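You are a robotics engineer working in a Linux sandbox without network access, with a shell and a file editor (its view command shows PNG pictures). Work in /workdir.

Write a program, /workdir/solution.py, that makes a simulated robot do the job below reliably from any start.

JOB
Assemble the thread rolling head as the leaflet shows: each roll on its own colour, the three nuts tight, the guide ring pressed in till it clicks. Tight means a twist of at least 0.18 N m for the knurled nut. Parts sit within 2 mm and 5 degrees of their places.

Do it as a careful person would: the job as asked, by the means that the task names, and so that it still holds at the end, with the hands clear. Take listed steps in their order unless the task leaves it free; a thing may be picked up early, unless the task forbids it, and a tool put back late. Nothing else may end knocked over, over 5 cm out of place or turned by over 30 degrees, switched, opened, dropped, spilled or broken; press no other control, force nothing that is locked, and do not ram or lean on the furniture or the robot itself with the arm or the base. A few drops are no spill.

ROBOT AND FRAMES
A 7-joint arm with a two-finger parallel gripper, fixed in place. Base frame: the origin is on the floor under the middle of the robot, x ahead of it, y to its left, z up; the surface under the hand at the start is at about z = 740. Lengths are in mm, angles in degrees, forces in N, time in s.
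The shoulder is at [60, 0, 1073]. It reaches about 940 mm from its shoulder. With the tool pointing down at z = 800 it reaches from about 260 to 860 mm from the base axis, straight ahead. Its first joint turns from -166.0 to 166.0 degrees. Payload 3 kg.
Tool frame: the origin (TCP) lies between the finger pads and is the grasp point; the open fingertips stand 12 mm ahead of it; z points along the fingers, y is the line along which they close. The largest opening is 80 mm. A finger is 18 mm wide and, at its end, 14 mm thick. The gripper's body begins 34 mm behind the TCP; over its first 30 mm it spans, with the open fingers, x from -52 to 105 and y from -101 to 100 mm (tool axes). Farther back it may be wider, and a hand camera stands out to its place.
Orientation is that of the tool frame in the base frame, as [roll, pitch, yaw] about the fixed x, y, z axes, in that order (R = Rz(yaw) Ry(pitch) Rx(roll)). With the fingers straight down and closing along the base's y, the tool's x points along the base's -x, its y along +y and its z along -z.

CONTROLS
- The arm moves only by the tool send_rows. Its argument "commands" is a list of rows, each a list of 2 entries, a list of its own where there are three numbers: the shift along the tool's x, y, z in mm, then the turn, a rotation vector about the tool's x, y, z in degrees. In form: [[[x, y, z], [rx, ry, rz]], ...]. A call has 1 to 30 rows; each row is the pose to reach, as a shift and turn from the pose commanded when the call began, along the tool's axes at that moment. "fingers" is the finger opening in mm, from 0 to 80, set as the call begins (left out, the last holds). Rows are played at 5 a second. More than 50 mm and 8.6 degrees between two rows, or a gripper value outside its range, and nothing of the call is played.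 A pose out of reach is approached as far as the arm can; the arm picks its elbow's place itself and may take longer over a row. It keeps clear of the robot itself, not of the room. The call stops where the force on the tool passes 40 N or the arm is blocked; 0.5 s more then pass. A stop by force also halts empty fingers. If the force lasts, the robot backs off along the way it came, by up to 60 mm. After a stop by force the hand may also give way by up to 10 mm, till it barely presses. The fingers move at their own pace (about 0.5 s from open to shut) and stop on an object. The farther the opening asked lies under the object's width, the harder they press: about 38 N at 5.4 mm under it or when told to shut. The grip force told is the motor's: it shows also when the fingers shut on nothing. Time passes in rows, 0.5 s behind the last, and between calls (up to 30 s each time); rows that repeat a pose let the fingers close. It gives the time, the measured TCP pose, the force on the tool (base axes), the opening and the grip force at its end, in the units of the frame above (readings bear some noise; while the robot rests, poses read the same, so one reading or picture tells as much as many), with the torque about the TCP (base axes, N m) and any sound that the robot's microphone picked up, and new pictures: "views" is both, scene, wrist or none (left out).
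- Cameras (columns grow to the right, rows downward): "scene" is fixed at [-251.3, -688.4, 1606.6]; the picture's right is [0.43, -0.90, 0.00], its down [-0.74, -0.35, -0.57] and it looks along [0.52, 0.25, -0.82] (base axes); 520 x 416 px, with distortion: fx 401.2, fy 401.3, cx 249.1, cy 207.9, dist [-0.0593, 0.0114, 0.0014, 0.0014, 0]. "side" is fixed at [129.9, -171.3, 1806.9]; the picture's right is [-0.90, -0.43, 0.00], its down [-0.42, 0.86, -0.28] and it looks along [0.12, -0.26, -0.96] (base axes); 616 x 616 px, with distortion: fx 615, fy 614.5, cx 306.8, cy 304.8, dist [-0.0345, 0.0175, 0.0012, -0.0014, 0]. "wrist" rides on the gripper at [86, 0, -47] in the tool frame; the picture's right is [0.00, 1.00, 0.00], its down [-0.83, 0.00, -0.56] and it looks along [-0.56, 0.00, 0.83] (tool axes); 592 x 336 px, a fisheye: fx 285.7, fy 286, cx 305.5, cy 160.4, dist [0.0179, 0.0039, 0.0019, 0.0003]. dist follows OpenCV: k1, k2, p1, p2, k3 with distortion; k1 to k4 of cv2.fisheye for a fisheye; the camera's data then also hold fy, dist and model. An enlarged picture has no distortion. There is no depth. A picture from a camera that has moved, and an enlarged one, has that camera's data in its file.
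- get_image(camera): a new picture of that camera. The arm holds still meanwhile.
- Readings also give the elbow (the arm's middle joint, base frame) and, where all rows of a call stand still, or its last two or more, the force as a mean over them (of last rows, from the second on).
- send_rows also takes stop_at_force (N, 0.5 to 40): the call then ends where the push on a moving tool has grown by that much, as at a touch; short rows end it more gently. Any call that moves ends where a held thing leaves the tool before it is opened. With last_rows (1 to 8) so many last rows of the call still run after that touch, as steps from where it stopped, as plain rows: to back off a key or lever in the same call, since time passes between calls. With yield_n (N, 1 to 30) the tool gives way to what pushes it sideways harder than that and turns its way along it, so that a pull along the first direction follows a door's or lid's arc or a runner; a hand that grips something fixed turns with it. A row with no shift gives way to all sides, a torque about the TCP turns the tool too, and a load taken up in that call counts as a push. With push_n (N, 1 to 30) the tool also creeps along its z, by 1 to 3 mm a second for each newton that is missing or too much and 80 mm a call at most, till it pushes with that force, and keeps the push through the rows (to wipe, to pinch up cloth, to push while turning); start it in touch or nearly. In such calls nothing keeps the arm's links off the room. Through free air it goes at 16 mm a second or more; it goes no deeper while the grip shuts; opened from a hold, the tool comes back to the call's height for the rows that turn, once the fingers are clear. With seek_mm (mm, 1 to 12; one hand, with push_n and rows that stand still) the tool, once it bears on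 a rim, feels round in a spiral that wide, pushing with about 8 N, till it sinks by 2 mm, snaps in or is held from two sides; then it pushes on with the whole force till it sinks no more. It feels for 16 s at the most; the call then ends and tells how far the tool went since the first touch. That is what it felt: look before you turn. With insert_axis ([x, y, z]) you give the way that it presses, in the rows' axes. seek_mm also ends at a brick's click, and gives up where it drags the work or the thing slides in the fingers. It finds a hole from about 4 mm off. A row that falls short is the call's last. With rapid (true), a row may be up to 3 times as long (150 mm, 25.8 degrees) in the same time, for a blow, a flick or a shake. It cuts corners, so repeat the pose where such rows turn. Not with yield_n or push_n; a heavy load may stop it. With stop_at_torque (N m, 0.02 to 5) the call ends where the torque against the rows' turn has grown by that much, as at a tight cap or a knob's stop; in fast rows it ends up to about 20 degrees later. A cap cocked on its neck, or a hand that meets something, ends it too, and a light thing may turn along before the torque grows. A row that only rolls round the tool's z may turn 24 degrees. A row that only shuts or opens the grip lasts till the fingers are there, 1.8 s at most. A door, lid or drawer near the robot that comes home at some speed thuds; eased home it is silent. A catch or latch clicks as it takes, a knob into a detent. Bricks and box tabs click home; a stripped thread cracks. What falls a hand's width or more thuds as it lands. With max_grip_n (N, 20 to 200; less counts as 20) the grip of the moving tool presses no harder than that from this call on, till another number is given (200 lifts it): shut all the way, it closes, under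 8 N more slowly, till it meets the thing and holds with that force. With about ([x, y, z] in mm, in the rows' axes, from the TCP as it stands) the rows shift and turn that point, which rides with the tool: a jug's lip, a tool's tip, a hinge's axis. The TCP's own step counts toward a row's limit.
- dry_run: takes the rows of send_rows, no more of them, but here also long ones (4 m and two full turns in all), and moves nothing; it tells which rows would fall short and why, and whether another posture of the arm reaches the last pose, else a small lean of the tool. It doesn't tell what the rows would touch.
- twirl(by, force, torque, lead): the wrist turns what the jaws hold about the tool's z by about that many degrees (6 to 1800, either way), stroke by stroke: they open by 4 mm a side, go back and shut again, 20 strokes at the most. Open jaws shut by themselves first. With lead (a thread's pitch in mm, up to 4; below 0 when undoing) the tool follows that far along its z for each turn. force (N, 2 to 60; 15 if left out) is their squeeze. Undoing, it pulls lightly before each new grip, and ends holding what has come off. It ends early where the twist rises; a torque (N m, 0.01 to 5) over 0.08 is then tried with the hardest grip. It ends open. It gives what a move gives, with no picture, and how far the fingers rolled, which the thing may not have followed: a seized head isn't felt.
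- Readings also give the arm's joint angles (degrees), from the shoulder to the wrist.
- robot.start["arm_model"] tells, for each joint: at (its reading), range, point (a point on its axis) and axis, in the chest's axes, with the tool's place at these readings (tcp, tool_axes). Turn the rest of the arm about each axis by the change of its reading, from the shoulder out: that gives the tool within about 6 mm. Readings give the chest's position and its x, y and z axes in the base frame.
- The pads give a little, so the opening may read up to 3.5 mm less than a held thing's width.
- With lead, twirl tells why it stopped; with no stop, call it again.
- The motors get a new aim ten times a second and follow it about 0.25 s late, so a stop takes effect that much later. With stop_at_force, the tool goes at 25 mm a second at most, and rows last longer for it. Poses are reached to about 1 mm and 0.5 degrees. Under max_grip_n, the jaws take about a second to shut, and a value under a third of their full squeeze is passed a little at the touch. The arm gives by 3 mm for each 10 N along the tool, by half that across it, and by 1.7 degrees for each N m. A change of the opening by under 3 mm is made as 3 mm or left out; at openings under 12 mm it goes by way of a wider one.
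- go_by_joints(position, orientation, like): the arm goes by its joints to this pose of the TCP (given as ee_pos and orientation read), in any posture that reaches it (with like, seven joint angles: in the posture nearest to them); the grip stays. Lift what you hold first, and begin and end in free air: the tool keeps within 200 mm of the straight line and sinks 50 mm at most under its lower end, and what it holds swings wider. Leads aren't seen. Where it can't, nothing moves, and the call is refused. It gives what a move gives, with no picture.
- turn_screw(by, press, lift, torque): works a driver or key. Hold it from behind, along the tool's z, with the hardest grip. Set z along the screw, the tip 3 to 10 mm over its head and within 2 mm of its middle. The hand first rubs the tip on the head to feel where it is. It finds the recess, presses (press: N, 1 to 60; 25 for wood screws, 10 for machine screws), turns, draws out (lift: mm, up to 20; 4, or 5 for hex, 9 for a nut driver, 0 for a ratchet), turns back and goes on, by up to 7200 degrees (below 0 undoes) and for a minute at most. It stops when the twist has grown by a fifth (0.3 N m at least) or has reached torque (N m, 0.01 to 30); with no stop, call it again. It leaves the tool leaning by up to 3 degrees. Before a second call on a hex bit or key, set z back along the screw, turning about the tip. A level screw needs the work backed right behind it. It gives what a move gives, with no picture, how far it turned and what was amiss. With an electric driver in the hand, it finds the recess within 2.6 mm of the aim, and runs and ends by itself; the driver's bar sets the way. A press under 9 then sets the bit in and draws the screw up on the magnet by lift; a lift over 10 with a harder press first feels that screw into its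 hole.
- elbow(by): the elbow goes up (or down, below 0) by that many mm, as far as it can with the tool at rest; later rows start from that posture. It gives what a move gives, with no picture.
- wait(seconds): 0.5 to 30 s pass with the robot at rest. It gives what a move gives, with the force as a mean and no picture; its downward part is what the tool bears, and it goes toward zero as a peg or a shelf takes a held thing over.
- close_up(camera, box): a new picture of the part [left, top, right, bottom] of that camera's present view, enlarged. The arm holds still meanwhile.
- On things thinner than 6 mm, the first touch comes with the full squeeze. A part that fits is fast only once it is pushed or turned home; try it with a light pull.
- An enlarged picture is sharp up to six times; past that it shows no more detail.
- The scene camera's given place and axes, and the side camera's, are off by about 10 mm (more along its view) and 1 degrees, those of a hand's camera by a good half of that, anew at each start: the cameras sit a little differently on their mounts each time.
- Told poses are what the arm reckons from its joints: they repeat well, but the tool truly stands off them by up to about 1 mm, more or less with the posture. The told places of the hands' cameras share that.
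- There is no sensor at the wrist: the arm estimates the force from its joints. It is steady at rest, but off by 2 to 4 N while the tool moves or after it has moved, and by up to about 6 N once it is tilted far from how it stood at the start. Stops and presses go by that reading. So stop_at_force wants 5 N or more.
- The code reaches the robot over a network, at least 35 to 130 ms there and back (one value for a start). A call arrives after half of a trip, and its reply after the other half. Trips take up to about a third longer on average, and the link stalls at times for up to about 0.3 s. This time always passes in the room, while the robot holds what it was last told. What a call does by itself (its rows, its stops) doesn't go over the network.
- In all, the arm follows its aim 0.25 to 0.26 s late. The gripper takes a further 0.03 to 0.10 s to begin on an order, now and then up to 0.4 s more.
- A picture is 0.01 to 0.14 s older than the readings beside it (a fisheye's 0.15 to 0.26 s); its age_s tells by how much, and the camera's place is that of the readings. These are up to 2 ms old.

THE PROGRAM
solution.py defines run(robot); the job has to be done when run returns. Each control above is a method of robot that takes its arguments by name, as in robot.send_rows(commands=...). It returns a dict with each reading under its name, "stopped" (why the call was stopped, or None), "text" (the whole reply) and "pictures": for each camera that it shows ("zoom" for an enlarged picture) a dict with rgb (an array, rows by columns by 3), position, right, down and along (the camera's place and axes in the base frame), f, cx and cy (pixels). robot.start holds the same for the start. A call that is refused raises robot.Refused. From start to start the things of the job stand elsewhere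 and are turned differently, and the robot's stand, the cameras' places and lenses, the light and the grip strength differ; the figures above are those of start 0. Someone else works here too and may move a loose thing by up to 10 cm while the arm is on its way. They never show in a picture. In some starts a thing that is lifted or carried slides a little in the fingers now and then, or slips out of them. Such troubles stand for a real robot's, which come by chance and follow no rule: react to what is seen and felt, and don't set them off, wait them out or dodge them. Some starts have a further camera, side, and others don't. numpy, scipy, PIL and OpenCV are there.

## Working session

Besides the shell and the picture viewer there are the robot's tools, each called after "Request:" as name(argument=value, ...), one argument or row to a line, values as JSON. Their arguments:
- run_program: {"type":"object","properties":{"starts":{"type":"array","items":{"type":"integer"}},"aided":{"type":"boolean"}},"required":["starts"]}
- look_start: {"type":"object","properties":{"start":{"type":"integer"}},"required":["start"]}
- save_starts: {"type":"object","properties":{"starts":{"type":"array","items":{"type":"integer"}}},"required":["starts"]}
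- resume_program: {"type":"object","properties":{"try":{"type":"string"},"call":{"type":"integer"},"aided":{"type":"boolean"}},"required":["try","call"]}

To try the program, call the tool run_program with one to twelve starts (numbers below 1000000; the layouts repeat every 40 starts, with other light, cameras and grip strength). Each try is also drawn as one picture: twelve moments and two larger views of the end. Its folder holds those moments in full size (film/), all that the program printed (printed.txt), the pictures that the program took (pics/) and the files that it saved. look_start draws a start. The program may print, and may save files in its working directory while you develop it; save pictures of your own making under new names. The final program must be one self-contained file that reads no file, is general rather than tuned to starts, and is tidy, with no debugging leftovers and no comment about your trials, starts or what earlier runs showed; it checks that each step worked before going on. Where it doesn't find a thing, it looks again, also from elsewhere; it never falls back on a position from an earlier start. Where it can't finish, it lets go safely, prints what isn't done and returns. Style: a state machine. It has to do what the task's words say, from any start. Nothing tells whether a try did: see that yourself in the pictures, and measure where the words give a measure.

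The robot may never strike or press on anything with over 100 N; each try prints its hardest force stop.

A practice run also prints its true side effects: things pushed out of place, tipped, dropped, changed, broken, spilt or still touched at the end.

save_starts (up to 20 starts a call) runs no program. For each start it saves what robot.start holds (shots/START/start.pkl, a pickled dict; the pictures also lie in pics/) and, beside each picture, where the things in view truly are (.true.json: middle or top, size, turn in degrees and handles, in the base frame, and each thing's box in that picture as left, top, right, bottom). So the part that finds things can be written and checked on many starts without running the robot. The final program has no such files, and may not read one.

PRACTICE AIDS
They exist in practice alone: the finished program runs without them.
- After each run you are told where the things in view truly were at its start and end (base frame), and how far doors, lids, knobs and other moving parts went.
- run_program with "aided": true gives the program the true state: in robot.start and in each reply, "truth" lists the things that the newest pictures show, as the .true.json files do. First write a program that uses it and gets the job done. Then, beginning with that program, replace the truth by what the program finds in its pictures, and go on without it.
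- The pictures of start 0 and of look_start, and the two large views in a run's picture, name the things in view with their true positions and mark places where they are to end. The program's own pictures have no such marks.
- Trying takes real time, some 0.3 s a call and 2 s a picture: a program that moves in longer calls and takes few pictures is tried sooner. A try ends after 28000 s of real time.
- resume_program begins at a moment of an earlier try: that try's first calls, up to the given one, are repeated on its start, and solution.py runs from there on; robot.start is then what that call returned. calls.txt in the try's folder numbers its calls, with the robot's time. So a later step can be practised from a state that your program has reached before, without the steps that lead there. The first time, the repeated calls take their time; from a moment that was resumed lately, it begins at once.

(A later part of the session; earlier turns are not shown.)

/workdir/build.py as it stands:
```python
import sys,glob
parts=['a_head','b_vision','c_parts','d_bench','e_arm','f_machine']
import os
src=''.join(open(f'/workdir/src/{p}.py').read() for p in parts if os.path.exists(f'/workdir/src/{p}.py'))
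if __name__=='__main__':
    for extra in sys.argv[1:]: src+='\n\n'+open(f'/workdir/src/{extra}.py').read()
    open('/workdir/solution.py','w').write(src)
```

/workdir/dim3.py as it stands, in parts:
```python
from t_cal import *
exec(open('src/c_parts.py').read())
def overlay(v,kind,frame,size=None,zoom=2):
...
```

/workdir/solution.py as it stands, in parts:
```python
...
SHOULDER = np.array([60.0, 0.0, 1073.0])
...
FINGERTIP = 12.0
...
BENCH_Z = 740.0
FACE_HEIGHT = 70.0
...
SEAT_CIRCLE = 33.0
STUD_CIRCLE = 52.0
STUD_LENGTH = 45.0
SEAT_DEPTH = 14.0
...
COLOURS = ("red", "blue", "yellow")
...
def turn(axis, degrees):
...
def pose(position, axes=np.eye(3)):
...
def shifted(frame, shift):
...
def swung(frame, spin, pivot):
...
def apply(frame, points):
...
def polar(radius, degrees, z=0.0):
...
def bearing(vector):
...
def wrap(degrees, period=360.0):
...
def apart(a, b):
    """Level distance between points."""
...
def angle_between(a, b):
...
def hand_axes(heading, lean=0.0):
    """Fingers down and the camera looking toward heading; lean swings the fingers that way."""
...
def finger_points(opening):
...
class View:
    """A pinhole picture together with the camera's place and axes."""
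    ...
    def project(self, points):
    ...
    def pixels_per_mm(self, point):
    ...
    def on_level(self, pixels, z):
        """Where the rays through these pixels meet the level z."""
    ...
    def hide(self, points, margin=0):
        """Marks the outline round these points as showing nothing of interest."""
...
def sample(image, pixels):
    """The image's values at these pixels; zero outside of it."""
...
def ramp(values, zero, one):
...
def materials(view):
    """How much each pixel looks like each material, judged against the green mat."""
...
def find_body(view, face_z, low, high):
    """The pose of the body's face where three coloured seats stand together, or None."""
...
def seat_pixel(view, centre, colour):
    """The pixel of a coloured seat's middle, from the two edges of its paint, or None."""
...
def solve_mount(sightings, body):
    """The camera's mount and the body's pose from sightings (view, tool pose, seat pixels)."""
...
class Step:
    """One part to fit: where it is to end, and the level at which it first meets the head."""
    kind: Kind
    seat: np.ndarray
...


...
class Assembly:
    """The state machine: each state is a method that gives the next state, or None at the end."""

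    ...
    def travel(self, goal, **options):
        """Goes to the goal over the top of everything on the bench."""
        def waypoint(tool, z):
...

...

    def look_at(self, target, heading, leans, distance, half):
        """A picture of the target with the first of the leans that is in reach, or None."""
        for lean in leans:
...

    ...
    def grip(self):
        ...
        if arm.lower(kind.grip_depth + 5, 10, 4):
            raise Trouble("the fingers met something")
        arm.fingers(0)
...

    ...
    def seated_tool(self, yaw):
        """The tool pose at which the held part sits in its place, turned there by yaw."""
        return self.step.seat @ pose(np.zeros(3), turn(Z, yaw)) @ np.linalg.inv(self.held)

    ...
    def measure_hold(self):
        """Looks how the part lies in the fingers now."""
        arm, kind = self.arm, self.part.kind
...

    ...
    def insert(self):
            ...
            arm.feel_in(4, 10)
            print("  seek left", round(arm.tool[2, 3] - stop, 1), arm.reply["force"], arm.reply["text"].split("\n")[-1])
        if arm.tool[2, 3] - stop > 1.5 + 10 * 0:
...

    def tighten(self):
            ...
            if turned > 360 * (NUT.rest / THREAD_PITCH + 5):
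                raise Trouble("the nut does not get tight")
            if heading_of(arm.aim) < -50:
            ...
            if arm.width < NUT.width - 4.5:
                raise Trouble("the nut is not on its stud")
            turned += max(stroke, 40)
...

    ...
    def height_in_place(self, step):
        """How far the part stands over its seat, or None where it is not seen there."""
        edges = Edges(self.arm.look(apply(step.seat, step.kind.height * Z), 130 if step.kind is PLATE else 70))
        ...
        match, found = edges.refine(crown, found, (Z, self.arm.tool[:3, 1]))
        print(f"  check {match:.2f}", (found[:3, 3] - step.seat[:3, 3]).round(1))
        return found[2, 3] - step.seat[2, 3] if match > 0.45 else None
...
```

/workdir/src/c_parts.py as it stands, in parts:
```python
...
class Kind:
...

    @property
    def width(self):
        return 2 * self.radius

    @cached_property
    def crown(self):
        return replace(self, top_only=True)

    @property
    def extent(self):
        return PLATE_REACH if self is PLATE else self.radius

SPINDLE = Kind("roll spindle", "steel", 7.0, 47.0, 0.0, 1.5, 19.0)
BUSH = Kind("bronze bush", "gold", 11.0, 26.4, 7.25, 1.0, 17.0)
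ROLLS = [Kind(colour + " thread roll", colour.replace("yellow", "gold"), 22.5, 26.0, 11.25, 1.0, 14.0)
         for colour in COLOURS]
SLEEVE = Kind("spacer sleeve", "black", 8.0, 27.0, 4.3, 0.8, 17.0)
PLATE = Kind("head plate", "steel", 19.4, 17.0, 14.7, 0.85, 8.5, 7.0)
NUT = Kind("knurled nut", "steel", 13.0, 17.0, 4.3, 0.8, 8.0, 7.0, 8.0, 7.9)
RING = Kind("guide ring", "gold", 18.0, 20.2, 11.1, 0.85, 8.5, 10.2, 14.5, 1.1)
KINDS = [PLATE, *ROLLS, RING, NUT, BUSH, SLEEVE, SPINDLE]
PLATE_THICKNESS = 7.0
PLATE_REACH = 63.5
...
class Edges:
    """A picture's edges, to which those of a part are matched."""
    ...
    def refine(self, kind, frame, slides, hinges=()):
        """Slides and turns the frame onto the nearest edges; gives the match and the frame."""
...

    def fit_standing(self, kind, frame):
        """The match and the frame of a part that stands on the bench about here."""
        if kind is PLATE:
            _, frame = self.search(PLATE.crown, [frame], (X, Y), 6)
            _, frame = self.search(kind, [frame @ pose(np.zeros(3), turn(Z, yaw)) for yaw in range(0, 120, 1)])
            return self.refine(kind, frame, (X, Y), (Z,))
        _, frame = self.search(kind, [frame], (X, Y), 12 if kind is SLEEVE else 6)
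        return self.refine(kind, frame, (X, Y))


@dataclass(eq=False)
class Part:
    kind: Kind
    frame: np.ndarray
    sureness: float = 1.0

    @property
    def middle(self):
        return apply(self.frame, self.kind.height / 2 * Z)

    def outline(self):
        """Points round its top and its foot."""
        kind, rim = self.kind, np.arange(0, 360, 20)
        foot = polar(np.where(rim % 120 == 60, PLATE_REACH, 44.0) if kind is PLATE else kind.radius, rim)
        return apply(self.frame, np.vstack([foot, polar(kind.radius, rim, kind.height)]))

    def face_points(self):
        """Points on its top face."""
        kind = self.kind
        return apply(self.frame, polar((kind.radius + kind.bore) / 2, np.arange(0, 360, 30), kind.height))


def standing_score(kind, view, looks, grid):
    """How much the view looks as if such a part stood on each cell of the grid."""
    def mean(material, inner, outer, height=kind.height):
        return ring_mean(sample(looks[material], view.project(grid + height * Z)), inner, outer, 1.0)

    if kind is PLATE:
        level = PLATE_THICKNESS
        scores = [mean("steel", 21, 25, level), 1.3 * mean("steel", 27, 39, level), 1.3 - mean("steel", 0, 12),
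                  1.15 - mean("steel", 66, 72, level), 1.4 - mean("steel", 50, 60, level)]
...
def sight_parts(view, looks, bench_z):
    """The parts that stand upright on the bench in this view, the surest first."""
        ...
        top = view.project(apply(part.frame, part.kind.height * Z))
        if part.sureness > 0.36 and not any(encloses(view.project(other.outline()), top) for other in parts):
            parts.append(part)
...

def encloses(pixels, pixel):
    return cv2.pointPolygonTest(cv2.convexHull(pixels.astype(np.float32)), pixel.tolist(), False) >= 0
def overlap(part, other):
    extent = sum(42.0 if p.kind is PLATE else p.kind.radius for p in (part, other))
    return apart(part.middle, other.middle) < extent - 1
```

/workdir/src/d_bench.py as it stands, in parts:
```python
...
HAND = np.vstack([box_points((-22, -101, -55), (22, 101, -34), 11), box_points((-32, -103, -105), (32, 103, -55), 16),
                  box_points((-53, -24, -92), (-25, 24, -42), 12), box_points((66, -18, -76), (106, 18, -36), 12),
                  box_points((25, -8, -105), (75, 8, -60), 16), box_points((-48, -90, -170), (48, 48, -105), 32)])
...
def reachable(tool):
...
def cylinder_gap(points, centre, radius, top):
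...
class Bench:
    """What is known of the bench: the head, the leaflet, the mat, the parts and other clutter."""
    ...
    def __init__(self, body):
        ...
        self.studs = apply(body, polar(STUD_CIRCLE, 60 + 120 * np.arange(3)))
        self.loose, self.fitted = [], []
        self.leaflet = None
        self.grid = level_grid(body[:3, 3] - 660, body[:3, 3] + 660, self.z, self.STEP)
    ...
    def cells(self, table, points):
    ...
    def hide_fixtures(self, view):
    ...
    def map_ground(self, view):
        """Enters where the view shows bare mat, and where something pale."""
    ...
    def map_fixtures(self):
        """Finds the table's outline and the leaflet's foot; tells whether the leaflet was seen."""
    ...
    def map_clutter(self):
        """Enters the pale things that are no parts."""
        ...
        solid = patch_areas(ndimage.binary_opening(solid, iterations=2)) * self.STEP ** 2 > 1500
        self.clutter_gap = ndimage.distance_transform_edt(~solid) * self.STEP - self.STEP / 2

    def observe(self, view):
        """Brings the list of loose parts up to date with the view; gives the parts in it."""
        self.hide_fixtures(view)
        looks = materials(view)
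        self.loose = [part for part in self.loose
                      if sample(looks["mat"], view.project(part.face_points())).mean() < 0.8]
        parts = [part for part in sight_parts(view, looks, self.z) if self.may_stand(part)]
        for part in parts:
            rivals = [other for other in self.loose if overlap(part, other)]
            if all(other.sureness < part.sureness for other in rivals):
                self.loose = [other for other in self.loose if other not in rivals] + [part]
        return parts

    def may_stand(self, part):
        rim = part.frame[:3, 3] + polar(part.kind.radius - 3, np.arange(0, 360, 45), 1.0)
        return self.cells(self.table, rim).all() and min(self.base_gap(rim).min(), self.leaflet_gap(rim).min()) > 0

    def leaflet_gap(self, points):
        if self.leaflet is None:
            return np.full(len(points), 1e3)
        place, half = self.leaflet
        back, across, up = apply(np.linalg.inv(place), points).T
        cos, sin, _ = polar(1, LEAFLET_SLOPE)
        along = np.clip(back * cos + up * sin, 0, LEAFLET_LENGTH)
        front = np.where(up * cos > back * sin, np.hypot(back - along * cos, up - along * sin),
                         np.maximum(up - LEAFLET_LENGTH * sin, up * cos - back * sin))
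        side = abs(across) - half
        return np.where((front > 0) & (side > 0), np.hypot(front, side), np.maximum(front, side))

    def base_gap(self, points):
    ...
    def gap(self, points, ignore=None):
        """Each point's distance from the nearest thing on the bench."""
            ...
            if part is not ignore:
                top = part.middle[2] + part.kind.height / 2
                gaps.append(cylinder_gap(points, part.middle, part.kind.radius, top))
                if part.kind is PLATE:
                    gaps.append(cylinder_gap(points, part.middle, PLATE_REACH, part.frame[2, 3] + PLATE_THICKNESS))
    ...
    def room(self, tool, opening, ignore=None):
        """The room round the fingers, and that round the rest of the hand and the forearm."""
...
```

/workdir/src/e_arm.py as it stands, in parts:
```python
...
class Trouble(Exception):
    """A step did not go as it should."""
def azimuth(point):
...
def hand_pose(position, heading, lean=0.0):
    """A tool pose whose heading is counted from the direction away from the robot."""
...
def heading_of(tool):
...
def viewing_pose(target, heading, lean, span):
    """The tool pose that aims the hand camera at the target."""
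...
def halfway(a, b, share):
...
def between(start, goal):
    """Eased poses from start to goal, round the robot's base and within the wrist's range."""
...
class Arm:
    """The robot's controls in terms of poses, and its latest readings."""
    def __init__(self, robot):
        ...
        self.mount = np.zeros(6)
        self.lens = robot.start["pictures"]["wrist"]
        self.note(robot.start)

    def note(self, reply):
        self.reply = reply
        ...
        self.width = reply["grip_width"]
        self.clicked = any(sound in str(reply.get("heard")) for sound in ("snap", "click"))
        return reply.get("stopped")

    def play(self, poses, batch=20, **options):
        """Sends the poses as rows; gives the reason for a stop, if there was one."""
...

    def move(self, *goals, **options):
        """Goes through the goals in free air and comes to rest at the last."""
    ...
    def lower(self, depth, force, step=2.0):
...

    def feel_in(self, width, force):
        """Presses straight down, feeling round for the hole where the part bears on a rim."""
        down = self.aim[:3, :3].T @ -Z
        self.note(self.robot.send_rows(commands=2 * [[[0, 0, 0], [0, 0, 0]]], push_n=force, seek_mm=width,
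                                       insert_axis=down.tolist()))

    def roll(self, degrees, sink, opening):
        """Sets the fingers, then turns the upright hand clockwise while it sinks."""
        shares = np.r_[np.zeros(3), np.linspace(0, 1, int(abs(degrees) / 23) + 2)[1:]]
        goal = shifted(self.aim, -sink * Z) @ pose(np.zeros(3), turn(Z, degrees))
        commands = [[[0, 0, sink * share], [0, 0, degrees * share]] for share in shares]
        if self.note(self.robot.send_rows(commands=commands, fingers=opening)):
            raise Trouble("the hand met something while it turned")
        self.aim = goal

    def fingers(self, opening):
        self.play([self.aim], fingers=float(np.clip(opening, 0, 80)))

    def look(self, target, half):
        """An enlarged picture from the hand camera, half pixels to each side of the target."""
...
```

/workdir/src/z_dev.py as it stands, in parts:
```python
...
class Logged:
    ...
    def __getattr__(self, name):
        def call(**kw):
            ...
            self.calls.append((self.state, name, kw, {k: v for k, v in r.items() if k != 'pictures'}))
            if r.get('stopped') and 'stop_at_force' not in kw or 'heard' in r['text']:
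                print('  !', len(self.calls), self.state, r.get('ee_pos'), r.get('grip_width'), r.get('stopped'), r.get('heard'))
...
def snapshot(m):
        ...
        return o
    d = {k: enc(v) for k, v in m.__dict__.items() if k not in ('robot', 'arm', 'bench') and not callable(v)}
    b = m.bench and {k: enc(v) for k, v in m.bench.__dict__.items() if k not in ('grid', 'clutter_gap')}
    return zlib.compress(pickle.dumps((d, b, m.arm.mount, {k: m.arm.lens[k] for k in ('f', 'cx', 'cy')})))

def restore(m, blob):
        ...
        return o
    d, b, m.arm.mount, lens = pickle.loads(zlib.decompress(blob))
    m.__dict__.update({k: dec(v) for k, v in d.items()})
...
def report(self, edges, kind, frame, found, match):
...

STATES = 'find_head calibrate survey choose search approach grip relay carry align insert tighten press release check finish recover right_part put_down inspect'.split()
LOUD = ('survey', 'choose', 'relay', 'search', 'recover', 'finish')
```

```bash
cd /workdir && cp -r src src_old && python3 - <<'E'
import re
p='src/c_parts.py'; s=open(p).read()

s=s.replace('''    @property
    def extent(self):
        return PLATE_REACH if self is PLATE else self.radius
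''','''    @property
    def extent(self):
        return PLATE_REACH if self is PLATE else self.radius

    @property
    def fallen_tilts(self):
        """The angles from upright at which it can lie on the bench."""
        if not self.collar:
            return () if self is PLATE else (90,)
        return np.degrees(np.arctan2(self.shoulder, self.radius - self.collar)), 90, 180
''')

old=s[s.index('    def fit_standing'):s.index('def standing_score')]
new='''    def fit_standing(self, kind, frame):
        """The match and the frame of a part that stands on the bench about here."""
        if kind is PLATE:
            _, frame = self.search(PLATE.crown, [frame], (X, Y), 6)
            _, frame = self.search(kind, [frame @ pose(np.zeros(3), turn(Z, yaw)) for yaw in range(0, 120, 1)])
            return self.refine(kind, frame, (X, Y), (Z,))
        _, frame = self.search(kind, [frame], (X, Y), 12 if kind is SLEEVE else 6)
        return self.refine(kind, frame, (X, Y))

    def fit_fallen(self, kind, frames):
        """The match and the frame of a part that lies about as in one of the frames."""
        _, frame = self.search(kind, frames, (X, Y), 5)
        return self.refine(kind, frame, (X, Y), (Z,))


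@dataclass(eq=False)
class Part:
    kind: Kind
    frame: np.ndarray
    sureness: float = 1.0

    @cached_property
    def middle(self):
        return apply(self.frame, self.kind.height / 2 * Z)

    @cached_property
    def tilt(self):
        return angle_between(self.frame[:3, 2], Z)

    @cached_property
    def outline(self):
        """Points round its foot, its shoulder and its top."""
        kind, rim = self.kind, np.arange(0, 360, 20)
        foot = np.where(rim % 120 == 60, PLATE_REACH, 44.0) if kind is PLATE else kind.collar or kind.radius
        return apply(self.frame, np.vstack([polar(foot, rim), polar(kind.radius, rim, kind.shoulder),
                                            polar(kind.radius, rim, kind.height)]))

    @cached_property
    def top(self):
        return self.outline[:, 2].max()

    @cached_property
    def spread(self):
        """How far it reaches from its middle, a plate's brim aside."""
        return np.hypot(self.kind.radius, self.kind.height / 2 * np.sin(np.radians(self.tilt)))

    @property
    def upright(self):
        return self.tilt < 20

    def face_points(self):
        """Points on its top face."""
        kind = self.kind
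        return apply(self.frame, polar((kind.radius + kind.bore) / 2, np.arange(0, 360, 30), kind.height))

    def end_for_end(self):
        return replace(self, frame=self.frame @ pose(self.kind.height * Z, turn(X, 180)))


def resting(kind, place, tilt, direction):
    """The frame of a part that rests on this place, its top tilted toward the direction."""
    part = Part(kind, pose(np.zeros(3), turn(Z, direction) @ turn(Y, tilt)))
    return shifted(part.frame, place - [*part.middle[:2], part.outline[:, 2].min()])


'''
s=s.replace(old,new)
s=s.replace('other.outline()','other.outline')
s=s.replace('''def encloses(pixels, pixel):''','''def sight_strays(kind, view, looks, level):
    """Parts of this kind, in any posture, that explain the patches on the mat; the surest first."""
    edges, found = Edges(view), []
    things = ndimage.binary_opening(looks["shown"] - looks["mat"] > 0.5, iterations=2)
    labels, count = ndimage.label(ndimage.binary_fill_holes(things))
    for patch in (labels == label for label in range(1, count + 1)):
        place = view.on_level(ndimage.center_of_mass(patch)[::-1], level + min(kind.radius, kind.height / 2))
        size = patch.sum() / view.pixels_per_mm(place) ** 2 / (kind.width * kind.height)
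        if not 0.5 < size < 4:
            continue
        place[2] = level
        fits = [edges.fit_standing(kind, pose(place))]
        for tilt in kind.fallen_tilts:
            directions = range(0, 1 if tilt == 180 else 360 if kind.collar else 180, 8)
            fits.append(edges.fit_fallen(kind, [resting(kind, place, tilt, direction) for direction in directions]))
        parts = [Part(kind, frame, match * likeness(Part(kind, frame), view, looks, patch)) for match, frame in fits]
        found.append(max(parts, key=lambda part: part.sureness))
    return sorted((part for part in found if part.sureness > 0.3), key=lambda part: -part.sureness)


def likeness(part, view, looks, patch):
    """How well the part's outline and material agree with a patch of the picture, from 0 to 1."""
    hull = cv2.convexHull(np.round(view.project(part.outline)).astype(np.int32))
    inside = (cv2.fillConvexPoly(np.zeros(patch.shape, np.uint8), hull, 1) > 0) & (view.hidden == 0)
    cover = (inside & patch).sum() / (inside | patch).sum()
    material = looks[part.kind.material][inside].sum() / (inside.sum() + 1)
    return ramp(cover, 0.3, 0.8) * ramp(material, 0.0, 0.05 if part.kind in ROLLS else 0.3)


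def encloses(pixels, pixel):''')
s=s.replace("42.0 if p.kind is PLATE else p.kind.radius for p","42.0 if p.kind is PLATE else p.kind.radius for p")
open(p,'w').write(s)

p='src/d_bench.py'; s=open(p).read()
s=s.replace('''        self.loose, self.fitted = [], []
''','''        self.loose, self.fitted, self.clutter = [], [], []
''')
s=s.replace('''        self.clutter_gap = ndimage.distance_transform_edt(~solid) * self.STEP - self.STEP / 2
''','''        labels, count = ndimage.label(solid)
        self.clutter = [self.grid[labels == label] for label in range(1, count + 1)]
        if count:
            self.clutter_gap = ndimage.distance_transform_edt(~solid) * self.STEP - self.STEP / 2
''')
old=s[s.index('    def observe'):s.index('    def leaflet_gap')]
new='''    def observe(self, view):
        """Brings the list of loose parts up to date with the view."""
        self.hide_fixtures(view)
        looks = materials(view)
        self.loose = [part for part in self.loose
                      if sample(looks["mat"], view.project(part.face_points())).mean() < 0.8]
        for part in filter(self.may_rest, sight_parts(view, looks, self.z)):
            if all(other.upright and other.sureness < part.sureness for other in self.loose if overlap(part, other)):
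                self.enter(part)

    def observe_stray(self, view, kind):
        """Enters a part of this kind that the view shows apart from all that is known."""
        for points in [part.outline for part in self.loose] + self.clutter:
            view.hide(points, 3)
        strays = list(filter(self.may_rest, sight_strays(kind, view, materials(view), self.z)))
        self.loose += strays[:1]

    def enter(self, part):
        self.loose = [other for other in self.loose if not overlap(part, other)] + [part]

    def forget(self, part):
        self.loose = [other for other in self.loose if other is not part]

    def may_rest(self, part):
        rim = part.middle * [1, 1, 0] + polar(part.kind.radius - 3, np.arange(0, 360, 45), self.z + 1)
        return self.cells(self.table, rim).all() and min(self.base_gap(rim).min(), self.leaflet_gap(rim).min()) > 0

'''
s=s.replace(old,new)
s=s.replace('''                top = part.middle[2] + part.kind.height / 2
                gaps.append(cylinder_gap(points, part.middle, part.kind.radius, top))
''','''                gaps.append(cylinder_gap(points, part.middle, part.spread, part.top))
''')
open(p,'w').write(s)

p='src/e_arm.py'; s=open(p).read()
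s=s.replace('''        self.lens = robot.start["pictures"]["wrist"]
''','''        self.lens = robot.start["pictures"]["wrist"]
        self.shut = False       # whether the fingers were last told to grip
        self.clicked = False    # whether a click was heard since this was last cleared
''')
s=s.replace("        self.clicked = any(","        self.clicked |= any(")
old=s[s.index('    def play'):s.index('    def move')]
new='''    def send(self, shifts, turns, **options):
        """Sends rows; gives the reason for a stop, if there was one."""
        self.shut = options["fingers"] == 0 if "fingers" in options else self.shut
        commands = np.stack([shifts, turns], 1).tolist()
        return self.note(self.robot.send_rows(commands=commands, **options))

    def play(self, poses, batch=20, **options):
        """Goes through the poses, one to a row; gives the reason for a stop, if there was one."""
        for first in range(0, len(poses), batch):
            goals = poses[first:first + batch]
            rows = np.linalg.inv(self.aim) @ goals
            stopped = self.send(rows[:, :3, 3], Rotation.from_matrix(rows[:, :3, :3]).as_rotvec(degrees=True), **options)
            if stopped:
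                return stopped
            self.aim = goals[-1]
        return None

'''
s=s.replace(old,new)
old=s[s.index('    def feel_in'):s.index('    def look(')]
new='''    def feel_in(self, width, force):
        """Presses straight down, feeling round for the hole where the part bears on a rim."""
        down = self.aim[:3, :3].T @ -Z
        self.send(*np.zeros((2, 2, 3)), push_n=force, seek_mm=width, insert_axis=down.tolist())

    def roll(self, degrees, pace, sink=0.0, **options):
        """Turns the upright hand clockwise, pace degrees to a row, while it sinks; gives the reason for a stop."""
        shares = np.linspace(0, 1, int(abs(degrees) / pace) + 2)[1:, None]
        goal = self.aim @ pose(sink * Z, turn(Z, degrees))
        stopped = self.send(shares * sink * Z, shares * degrees * Z, **options)
        if not stopped:
            self.aim = goal
        return stopped

    def fingers(self, opening):
        self.play([self.aim], fingers=float(np.clip(opening, 0, 80)))

'''
s=s.replace(old,new)
open(p,'w').write(s)
E
cat > src/f_machine.py <<'E'
# ---------------------------------------------------------------- the job

CRUISE_HEIGHT = 195.0   # of the hand over the bench
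THREAD_PITCH = 1.25
TIGHT_TWIST = 0.24      # N m
STROKE = (165.0, -70.0)     # the headings between which the hand turns a nut
RIGHTING_LEAN = 22      # the lean with which a fallen part is taken, to be swung upright
PATIENCE = 70           # states to pass through for one part
HEADINGS = np.arange(-90, 181, 10)


@dataclass(eq=False)
class Step:
    """One part to fit: where it is to end, and the level at which it first meets the head."""
    kind: Kind
    seat: np.ndarray
    mouth: float


def leaflet_steps(body):
    def steps(kinds, circle, first, foot, mouth):
        return [Step(kind, body @ pose(polar(circle, first + 120 * i, foot)), body[2, 3] + mouth)
                for i, kind in enumerate(kinds)]

    spindle_top = SPINDLE.height - SEAT_DEPTH
    plate_top = SLEEVE.height + PLATE_THICKNESS
    boss_top = SLEEVE.height + PLATE.height
    return (steps(3 * [SPINDLE], SEAT_CIRCLE, 0, -SEAT_DEPTH, 0)
            + steps(3 * [BUSH], SEAT_CIRCLE, 0, 0, spindle_top)
            + steps(ROLLS, SEAT_CIRCLE, 0, 0, spindle_top)
            + steps(3 * [SLEEVE], STUD_CIRCLE, 60, 0, STUD_LENGTH)
            + steps([PLATE], 0, 0, SLEEVE.height, STUD_LENGTH)
            + steps(3 * [NUT], STUD_CIRCLE, 60, plate_top, STUD_LENGTH)
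            + steps([RING], 0, 0, boss_top - RING.shoulder + 0.3, boss_top))


def grasp_pose(part, heading, lean):
    """The tool pose that takes the part near its top."""
    kind = part.kind
    place = apply(part.frame, (kind.height - kind.grip_depth / 2) * Z)
    if part.upright:
        tips = part.top - kind.grip_depth
    else:
        tips = max(place[2] - 12, part.outline[:, 2].min() + 1.5)
    cos, sin, _ = polar(1, abs(lean))
    return hand_pose(np.r_[place[:2], tips + FINGERTIP * cos + 9 * sin], heading, lean)


def grasp_options(part):
    """Ways to take the part, as (cost, part, heading, lean), the cheapest first."""
    if part.upright:
        return [((8 + abs(lean) / 3) * bool(lean), part, heading, lean)
                for lean in (0, -10, 10, -20, 20, -25, 25, -30, -35, -40) for heading in HEADINGS]
    if part.tilt > 135:
        ways = [(0, part, heading) for heading in HEADINGS]
    else:
        away = bearing(part.frame[:3, 2]) - azimuth(part.middle)
        other_way = (25, part) if part.kind.collar else (0, part.end_for_end())
        ways = [(0, part, wrap(away + 135) + 45), (*other_way, wrap(away - 45) + 45)]
    return sorted(((cost + 25 * (lean != RIGHTING_LEAN) + abs(lean) / 10, way, heading, lean)
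                   for cost, way, heading in ways if -100 <= heading <= 190
                   for lean in (RIGHTING_LEAN, 10, 0, -15, -30)), key=lambda option: option[0])


def at_height(tool, z):
    return shifted(tool, (z - tool[2, 3]) * Z)


class Assembly:
    """The state machine: each state is a method that gives the next state, or None at the end."""

    def __init__(self, robot):
        self.robot = robot
        self.arm = Arm(robot)
        self.overviews = self.overview_pictures()
        self.body = self.bench = None
        self.steps = leaflet_steps(np.eye(4))
        self.patience = PATIENCE
        self.setbacks = 0       # with the present step
        self.doubts = []        # places at which a part could not be taken
        self.part = None        # the part that the hand is after, or holds
        self.held = None        # its frame in the tool's, while it is held
        self.grasp = None
        self.opening = 80.0
        self.yaw = self.short = 0   # see plan_fit
        self.thread = 0.0       # how far the nut still stands over its seat

    @property
    def step(self):
        return self.steps[0]

    def run(self):
        state = self.find_head
        while state:
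            self.patience -= 1
            try:
                state = state() if self.patience > 0 else self.give_up()
            except (Trouble, self.robot.Refused) as trouble:
                print(f"{state.__name__}: {trouble}")
                self.setbacks += 1
                state = self.recover if self.patience > 0 and self.steps else None
        if self.steps:
            print("Not done; still to be fitted:", ", ".join(step.kind.name for step in self.steps))
        else:
            print("The head is assembled.")

    # ------------------------------------------------------------ getting about

    def travel(self, goal, **options):
        """Goes to the goal over the top of everything on the bench."""
        def waypoint(tool, z):
            radius = apart(tool[:3, 3], SHOULDER)
            inward = polar(np.clip(radius, 360, 740) - radius, azimuth(tool[:3, 3]))
            return shifted(at_height(tool, max(z, tool[2, 3])), inward)

        for z in BENCH_Z + CRUISE_HEIGHT + np.arange(0, 150, 30):
            route = [at_height(self.arm.aim, max(z, self.arm.aim[2, 3])), waypoint(self.arm.aim, z),
                     waypoint(goal, z), at_height(goal, max(z, goal[2, 3]))]
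            poses = [tool for leg in zip(route, route[1:]) for tool in between(*leg)]
            if not self.bench or min(self.bench.leaflet_gap(apply(tool, HAND)).min() for tool in poses) > 15:
                break
        self.arm.move(*route, goal, **options)

    def rise(self):
        """Goes straight up to the height of travel."""
        self.arm.move(at_height(self.arm.aim, max(self.arm.aim[2, 3], BENCH_Z + CRUISE_HEIGHT)))

    def look_at(self, target, heading, span, half, leans=(-20, -10, 0, 10, -30)):
        """A picture of the target with the first of the leans that is in reach, or None."""
        for lean in leans:
            tool = viewing_pose(target, heading, lean, span)
            if reachable(tool) and not (self.bench and self.bench.room(tool, 80)[1] < 20):
                self.travel(tool, fingers=80)
                return self.arm.look(target, half)
        return None

    # ------------------------------------------------------------ getting to know the bench

    def overview_pictures(self):
        """The fixed cameras' pictures; after these, new ones with the arm elsewhere."""
        yield from (View(picture) for name, picture in self.robot.start["pictures"].items() if name != "wrist")
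        for around in (0, -45, -90, 45, 90):
            yield self.look_at(SHOULDER * [1, 1, 0] + polar(560, around, BENCH_Z), 0, 480, 165)
            yield View(self.robot.get_image(camera="scene")["pictures"]["scene"])

    def find_head(self):
        for view in filter(None, self.overviews):
            self.body = find_body(view, BENCH_Z + FACE_HEIGHT, (-500, -1000), (1000, 1000))
            if self.body is not None:
                return self.calibrate
        return self.give_up

    def calibrate(self):
        """Measures the head's pose and the hand camera's mount from views of the coloured seats."""
        sightings = []
        for heading, lean, span in ((0, -20, 300), (0, -30, 200), (-90, -10, 190), (0, 5, 200), (100, -10, 190),
                                    (50, -20, 200), (-45, 0, 200), (150, 0, 200)):
            centre = self.body[:3, 3]
            view = self.look_at(centre, heading, span, 130 if span > 250 else 100, (lean,))
            body = view and find_body(view, centre[2], centre - 110, centre + 110)
            if body is not None:
                self.body = body
                pixels = [seat_pixel(view, apply(body, polar(SEAT_CIRCLE, 120 * i)), colour)
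                          for i, colour in enumerate(COLOURS)]
                if all(pixel is not None for pixel in pixels):
                    sightings.append((view, self.arm.tool, np.array(pixels)))
            elif view and not sightings:
                break
            if len(sightings) == 5:
                break
        if len(sightings) < 3:
            raise Trouble("the coloured seats are not seen well")
        mount, body, misfit = solve_mount(sightings, self.body)
        print("  calibration", len(sightings), round(misfit, 2), body[:3, 3].round(1))
        if misfit > 2:
            raise Trouble("the views of the seats disagree")
        self.arm.mount, self.body = mount, body
        self.bench = Bench(body)
        self.steps = leaflet_steps(body)
        return self.survey

    def bench_views(self, rounds):
        """Pictures that cover the bench; each further round takes them from other sides."""
        lookouts = ([(-25, across, 0) for across in (345, 115, -115, -345)],
                    [(70, across, 60) for across in (-460, -230, 0, 230, 460)],
                    [(-110, across, -60) for across in (520, 300, 0, -300, -520)])
        for forward, across, aside in (lookout for index in rounds for lookout in lookouts[index]):
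            target = apply(self.body, [forward, across, -FACE_HEIGHT])
            heading = wrap(bearing(self.body[:3, 0]) + 180 - azimuth(target) + aside)
            view = self.look_at(target, np.clip(heading, -90, 150), 430, 160)
            if view:
                yield view

    def survey(self):
        """Maps the bench, until the leaflet and all the parts are seen."""
        views = []
        for index in range(3):
            views += self.bench_views([index])
            for view in views:
                self.bench.map_ground(view)
            mapped = self.bench.map_fixtures()
            for view in views:
                self.bench.observe(view)
            if mapped and not any(self.missing(kind) for kind in KINDS):
                break
        self.bench.map_clutter()
        print("  survey", index, mapped, len(self.bench.loose))
        return self.choose

    def doubt(self, part):
        return sum(apart(part.middle, place) < 10 for place in self.doubts)

    def missing(self, kind):
        """Whether fewer parts of this kind are known than are still needed."""
        known = sum(part.kind is kind and self.doubt(part) < 3 for part in self.bench.loose)
        return known < sum(step.kind is kind for step in self.steps)

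    def search_views(self):
        """Pictures round the place under the hand, and then of the whole bench."""
        place = at_height(self.arm.tool, self.bench.z)[:3, 3]
        for heading in np.roll((0, 120, -80), self.setbacks):
            view = self.look_at(place, heading, 330, 160)
            if view:
                yield view
        yield from self.bench_views(range(3))

    def search(self):
        """Looks for a part that is not where it was thought to be."""
        kind = self.step.kind
        for view in self.search_views():
            self.bench.observe(view)
            if self.missing(kind):
                self.bench.observe_stray(view, kind)
            if not self.missing(kind):
                return self.choose
        if any(part.kind is kind for part in self.bench.loose):
            return self.choose
        self.patience -= PATIENCE // 3
        raise Trouble(f"no {kind.name} is seen")

    # ------------------------------------------------------------ picking up

    def choose(self):
        parts = [part for part in self.bench.loose if part.kind is self.step.kind]
        if not parts:
            return self.search
        self.part = min(parts, key=lambda part: (self.doubt(part), not part.upright, apart(part.middle, self.body[:3, 3])))
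        return self.approach

    def plan_grasp(self):
        """The part's top, heading, lean and opening that leave the most room round the hand."""
        best, plan = -np.inf, None
        favourite = (20, 130, -70)[self.doubt(self.part) % 3]
        for cost, part, heading, lean in grasp_options(self.part):
            tool = grasp_pose(part, heading, lean)
            if 46 - cost < best or not all(reachable(shifted(tool, rise * Z)) for rise in (0, 100, 170)):
                continue
            for slack in (16, 9):
                fingers, hand = self.bench.room(tool, part.kind.width + slack, self.part)
                merit = (3 * min(fingers, 6) + min(hand, 20) + slack / 2 - cost
                         - abs(heading - favourite) / (60 if favourite == 20 else 12))
                if fingers > 0.5 and hand > 6 and merit > best:
                    best, plan = merit, (part, heading, lean, part.kind.width + slack)
        if plan is None:
            raise Trouble(f"there is no room to take the {self.part.kind.name}")
        return plan

    def approach(self):
        """Goes over the part and measures from close by where it is."""
        bench, kind = self.bench, self.part.kind
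        part, heading, lean, self.opening = self.plan_grasp()
        self.travel(at_height(grasp_pose(part, heading, lean), part.top + FINGERTIP + 40), fingers=self.opening)
        view = self.arm.look(part.middle, 165 if kind is PLATE else 130)
        edges = Edges(view)
        if not part.upright:
            spins = (turn(Z, angle) for angle in range(-12, 13, 4))
            match, frame = edges.fit_fallen(kind, [swung(part.frame, spin, part.middle) for spin in spins])
        else:
            match, frame = edges.fit_standing(kind, part.frame)
        print(f"  near {match:.2f}", (frame - part.frame)[:2, 3].round(1), heading, lean, round(part.tilt))
        if match < 0.3:
            raise Trouble(f"the {kind.name} is not where it was")
        bench.forget(self.part)
        bench.observe(view)
        self.part = Part(kind, frame)
        bench.enter(self.part)
        if not part.upright and part.tilt < 135:
            heading += wrap(bearing(frame[:3, 2]) - azimuth(self.part.middle) - heading, 180)
        self.grasp = grasp_pose(self.part, heading, lean)
        if min(bench.room(self.grasp, self.opening, self.part)) < 0:
            return self.approach
        return self.grip

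    def grip(self):
        arm, part = self.arm, self.part
        above = at_height(self.grasp, part.top + FINGERTIP + 8)
        arm.move(above)
        if arm.lower(above[2, 3] - self.grasp[2, 3], 10, 4):
            raise Trouble("the fingers met something")
        arm.fingers(0)
        if not self.fits_fingers():
            raise Trouble(f"the fingers do not hold the {part.kind.name}")
        self.held = np.linalg.inv(arm.tool) @ part.frame
        self.held[1, 3] = 0
        self.bench.forget(part)
        return self.carry if self.held_upright() else self.relay

    def fits_fingers(self):
        return self.arm.shut and -4.5 < self.arm.width - self.part.kind.width < 1.5

    def holding(self):
        return self.held is not None and self.fits_fingers()

    def held_upright(self):
        """Whether the held part stands upright under an upright hand."""
        return angle_between(self.held[:3, 2], -Z) < 7

    def plan_lean(self):
        """The lean, and the tool's height, that set the held part down most nearly upright."""
        options = []
        hand = np.vstack([HAND, *finger_points(self.opening)])
        for lean in range(-70, 41):
            tool = pose(np.zeros(3), hand_axes(0, lean))
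            part = Part(self.part.kind, tool @ self.held)
            foot = part.outline[:, 2].min()
            drop = max(foot - apply(tool, hand)[:, 2].min() + 1.5, 0)
            rest = 90 * round(part.tilt / 90)
            options.append((drop > 3.5 or abs(part.tilt - rest) > 22, rest, abs(part.tilt - rest), lean, drop - foot))
        return min(options)[-2:]

    def set_down(self):
        """Puts the held part on the nearest free place in easy reach."""
        arm, bench, kind = self.arm, self.bench, self.part.kind
        lean, height = self.plan_lean()
        spots = bench.grid[::10, ::10].reshape(-1, 3)
        spots = spots[(abs(apart(spots, SHOULDER) - 555) < 175) & bench.cells(bench.bare, spots)]
        spots = spots[bench.gap(spots + Z) > kind.extent + 30]
        rim = polar(kind.extent + 25, np.arange(0, 360, 20))
        tools = (hand_pose(spot + height * Z, heading, lean) for heading in (0, 40, -40, 80, -80)
                 for spot in sorted(spots, key=lambda spot: apart(spot, arm.tool[:3, 3]))
                 if bench.cells(bench.bare, spot + rim).all())
        for tool in tools:
            in_reach = reachable(tool) and reachable(at_height(tool, BENCH_Z + CRUISE_HEIGHT))
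            if in_reach and bench.gap(apply(tool, HAND)).min() > 12:
                break
        else:
            raise Trouble("there is no free place on the bench")
        print("  set down", lean, round(height, 1), tool[:3, 3].round(), round(heading_of(tool)))
        self.travel(shifted(tool, 12 * Z))
        arm.lower(12.5, 7, 1.5)
        frame, self.held = tool @ self.held, None
        arm.fingers(self.opening)
        arm.move(shifted(arm.aim, 45 * Z))
        return Part(kind, frame)

    def relay(self):
        """Sets a part that the upright hand could not take down where and as it can."""
        stood = self.part.upright
        self.part = self.set_down()
        if not stood:
            return self.search
        self.bench.enter(self.part)
        return self.approach

    # ------------------------------------------------------------ fitting

    def seated_tool(self, yaw):
        """The tool pose at which the held part sits in its place, turned there by yaw."""
        return self.step.seat @ pose(np.zeros(3), turn(Z, yaw)) @ np.linalg.inv(self.held)

    def plan_fit(self):
        """Chooses the turn of the part in its place, and how far short of it the fingers have to let go."""
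        kind = self.part.kind
        best = -np.inf
        for yaw in range(0, 360, 120 if kind is PLATE else 5):
            tool = self.seated_tool(yaw)
            heading = heading_of(tool)
            if not (-100 <= heading <= 190 and reachable(tool)):
                continue
            for short in range(0, 20, 2):
                fingers, hand = self.bench.room(shifted(tool, short * Z), kind.width + 5)
                merit = min(fingers, 6) + min(hand, 15) / 3 - short - abs(heading - 20) / 60
                if kind is PLATE or fingers > 1 and hand > 5:
                    if merit > best:
                        best, self.yaw, self.short = merit, yaw, short
                    break
        if best == -np.inf:
            raise Trouble(f"there is no room to fit the {kind.name}")

    def over_mouth(self, gap):
        return shifted(self.seated_tool(self.yaw), (self.step.mouth + gap - self.step.seat[2, 3]) * Z)

    def carry(self):
        self.plan_fit()
        self.travel(self.over_mouth(self.body[2, 3] + STUD_LENGTH + 15 - self.step.mouth))
        return self.align

    def measure_hold(self):
        """Looks how the part lies in the fingers now."""
        arm, kind = self.arm, self.part.kind
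        if not self.holding():
            raise Trouble(f"the {kind.name} has slipped out")
        frame = arm.tool @ self.held
        edges = Edges(arm.look(frame[:3, 3], 165 if kind is PLATE else 100 if kind.radius > 15 else 75))
        x, y, z = arm.tool[:3, :3].T
        spins = (Z,) if kind is PLATE else ()
        match, found = edges.refine(kind, frame, (np.cross(y, Z), y), spins)
        tilted = [swung(shifted(frame, -5 * Z), turn(y, tilt), arm.tool[:3, 3]) for tilt in range(-12, 13, 3)]
        _, slid = edges.search(kind, tilted, (np.cross(y, Z), Z), 8)
        slid_match, slid = edges.refine(kind, slid, (x, y, z), (y, *spins))
        self.report(edges, kind, frame, found, match)
        self.report(edges, kind, frame, slid, slid_match)
        if slid_match > match + 0.08:
            match, found = slid_match, slid
        if match < 0.3:
            raise Trouble(f"the {kind.name} is not seen in the fingers")
        self.held = np.linalg.inv(arm.tool) @ found

    def align(self):
        self.measure_hold()
        self.plan_fit()
        self.arm.move(self.over_mouth(15), self.over_mouth(3))
        return self.insert

    def insert(self):
        """Lowers the part into its place, feeling for the way in where it stops short."""
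        arm, kind = self.arm, self.part.kind
        stop = self.seated_tool(self.yaw)[2, 3] + self.short + kind.rest
        arm.clicked = False
        arm.lower(arm.tool[2, 3] - stop + (0 if self.short else 1.5), 8)
        print("  left", round(arm.tool[2, 3] - stop, 1), arm.reply["force"], "short", self.short)
        if self.holding() and arm.tool[2, 3] - stop > 1.5:
            arm.feel_in(4, 10)
            print("  seek left", round(arm.tool[2, 3] - stop, 1), arm.reply["force"], arm.reply["text"].split("\n")[-1])
        if self.holding() and arm.tool[2, 3] - stop > 1.5:
            raise Trouble(f"the {kind.name} does not go in")
        self.held = None
        arm.fingers(kind.width + 6)
        if kind is NUT:
            self.thread = NUT.rest
            return self.tighten
        return self.withdraw

    def withdraw(self):
        self.arm.move(at_height(self.arm.aim, self.body[2, 3] + 100))
        return self.press if self.step.kind is RING and not self.arm.clicked else self.check

    def regrip_nut(self, height):
        """Takes the nut anew, at this height over its seat, with the wrist wound back for a stroke."""
        arm = self.arm
        place = apply(self.step.seat, (height + NUT.height - NUT.grip_depth + FINGERTIP) * Z)
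        stopped = arm.play(3 * [arm.aim] + [hand_pose(place, heading_of(arm.aim))], fingers=NUT.width + 8)
        if stopped or arm.roll(heading_of(arm.aim) - STROKE[0] - 8, 23) or arm.roll(8, 8):
            raise Trouble("the hand met something at the nut")
        arm.fingers(0)
        if not self.fits_fingers():
            raise Trouble("the nut is not on its stud")

    def tighten(self):
        """Runs the nut down stroke by stroke, until twice running the twist stops it at once."""
        arm = self.arm
        stops = 0
        for _ in range(20):
            self.regrip_nut(max(self.thread, 0))
            stroke = heading_of(arm.aim) - STROKE[1]
            sink = THREAD_PITCH * stroke / 360
            if self.thread - sink > 1.0:
                stopped = arm.roll(stroke, 23, sink, stop_at_torque=1.5 * TIGHT_TWIST)
            else:
                stopped = arm.roll(stroke, 8, np.clip(self.thread, 0, sink), stop_at_torque=TIGHT_TWIST)
            turned = STROKE[0] - heading_of(arm.tool)
            self.thread -= THREAD_PITCH * turned / 360
            print("  stroke", round(turned), round(self.thread, 2), arm.reply["moment"], arm.reply["force"], arm.width, stopped and stopped[:90])
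            stops = stops + 1 if stopped and turned < 45 else 0
            if stops == 2:
                arm.fingers(NUT.width + 8)
                return self.withdraw
            if self.thread < -3:
                break
        raise Trouble("the nut does not get tight")

    def press(self):
        """Presses the ring home with the fingertips, harder and harder until it clicks."""
        arm = self.arm
        over = apply(self.step.seat, (RING.height + FINGERTIP + 14) * Z)
        arm.move(hand_pose(over, heading_of(arm.aim)), fingers=16)
        if not arm.lower(17, 7, 1.5):
            raise Trouble("the ring is not in the plate")
        contact = arm.aim
        for squeeze in (5, 7, 8.5, 10, 11.5, 13):
            stopped = arm.play([halfway(arm.aim, shifted(contact, -squeeze * Z), share) for share in (0.33, 0.67, 1)])
            print("  press", round(arm.tool[2, 3] - over[2] + 14, 1), arm.reply["force"], arm.clicked)
            if stopped or arm.clicked or arm.reply["force"][2] > 33:
                break
        arm.move(shifted(contact, 10 * Z), at_height(contact, self.body[2, 3] + 100))
        arm.fingers(60)
        return self.check

    def height_in_place(self):
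        """How far the part stands over its seat, or None where it is not seen there."""
        step = self.step
        edges = Edges(self.arm.look(apply(step.seat, step.kind.height * Z), 130 if step.kind is PLATE else 70))
        crown = step.kind if step.kind is PLATE else step.kind.crown
        _, found = edges.search(crown, [shifted(step.seat, 8 * Z)], (Z,), 12)
        match, found = edges.refine(crown, found, (Z, self.arm.tool[:3, 1]))
        print(f"  check {match:.2f}", (found[:3, 3] - step.seat[:3, 3]).round(1))
        return found[2, 3] - step.seat[2, 3] if match > 0.38 else None

    def check(self):
        """Looks whether the part is in its place, from a second side if need be."""
        arm, step = self.arm, self.step
        height = self.height_in_place()
        if height is None or abs(height) > 2.5:
            over = np.r_[step.seat[:2, 3], self.body[2, 3] + 115]
            arm.move(hand_pose(over, 110 if heading_of(arm.aim) < 50 else -10), fingers=80)
            height = self.height_in_place()
        if height is None or height < -2.5:
            print(f"check: the {step.kind.name} is not in its place")
            return self.search
        self.part = Part(step.kind, shifted(step.seat, height * Z))
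        if step.kind is RING and not arm.clicked:
            return self.press
        if step.kind is NUT and (height > 2.5 or not self.tight):
            return self.resume_nut
        if height > 2.5:
            print(f"check: the {step.kind.name} stands {height:.0f} mm too high")
            self.bench.enter(self.part)
            return self.approach
        self.bench.fitted.append(Part(step.kind, step.seat))
        self.steps.pop(0)
        self.patience, self.setbacks, self.tight = PATIENCE, 0, False
        return self.choose if self.steps else self.finish

    def resume_nut(self):
        """Goes back to a nut that stands on its stud but is not yet tight."""
        arm = self.arm
        self.thread = np.clip(self.part.frame[2, 3] - self.step.seat[2, 3] - 1, 0, NUT.rest)
        grasp = grasp_pose(Part(NUT, shifted(self.step.seat, self.thread * Z)), heading_of(arm.aim), 0)
        arm.move(shifted(grasp, 15 * Z), fingers=NUT.width + 8)
        if arm.lower(15, 10, 4):
            raise Trouble("the fingers met something")
        return self.tighten

    # ------------------------------------------------------------ setbacks and endings

    def let_go(self):
        """Opens the fingers a little if they are shut, and rises clear."""
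        if self.arm.shut:
            self.arm.fingers(self.arm.width + 8)
        self.held = None
        self.rise()

    def recover(self):
        """Gets the hand clear after a setback and decides how to go on."""
        if self.bench is None:
            return self.find_head
        if self.holding():
            self.rise()
            return self.carry if self.held_upright() and self.setbacks % 2 else self.relay
        at_seat = apart(self.arm.tool[:3, 3], self.step.seat[:3, 3]) < 25
        self.let_go()
        self.arm.note(self.robot.elbow(by=100))
        if self.part in self.bench.loose:
            self.doubts.append(self.part.middle)
            self.bench.forget(self.part)
        if at_seat:
            self.arm.move(at_height(self.arm.aim, self.body[2, 3] + 100), fingers=60)
            return self.check
        return self.search

    def give_up(self):
        self.patience = 0
        if self.holding():
            self.set_down()
        self.let_go()

    def finish(self):
        self.rise()


def run(robot):
    Assembly(robot).run()
E
python3 - <<'E'
p='/workdir/src/f_machine.py'; s=open(p).read()
s=s.replace('''        self.thread = 0.0       # how far the nut still stands over its seat
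''','''        self.thread = 0.0       # how far the nut still stands over its seat
        self.tight = False
''')
s=s.replace('''            if stops == 2:
                arm.fingers''','''            if stops == 2:
                self.tight = True
                arm.fingers''')
open(p,'w').write(s)
p='/workdir/src/z_dev.py'; s=open(p).read()
s=s.replace("if k not in ('robot', 'arm', 'bench') and","if k not in ('robot', 'arm', 'bench', 'overviews') and")
s=s.replace("if k not in ('grid', 'clutter_gap')}","if k not in ('grid', 'clutter_gap', 'clutter')}")
s=s.replace("{k: m.arm.lens[k] for k in ('f', 'cx', 'cy')})))","(m.arm.shut, m.arm.clicked))))")
s=s.replace("d, b, m.arm.mount, lens = pickle.loads(zlib.decompress(blob))","d, b, m.arm.mount, (m.arm.shut, m.arm.clicked) = pickle.loads(zlib.decompress(blob))")
s=s.replace("STATES = 'find_head calibrate survey choose search approach grip relay carry align insert tighten press release check finish recover right_part put_down inspect'","STATES = 'find_head calibrate survey choose search approach grip relay carry align insert withdraw tighten press check resume_nut finish recover give_up'")
s=s.replace("if r.get('stopped') and 'stop_at_force' not in kw or","if r.get('stopped') and 'stop_at_force' not in kw and 'stop_at_torque' not in kw or")
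open(p,'w').write(s)
E
sed -i 's/\.outline()/.outline/g' *.py; python3 build.py z_dev && python3 -m pyflakes solution.py 2>&1 | head; python3 t_det.py
```

```text
python3.13: No module named pyflakesTraceback (most recent call last):
  File "/workdir/t_det.py", line 12, in <module>
    for p in B.observe(v):
             ~~~~~~~~~^^^
TypeError: 'NoneType' object is not iterable
```

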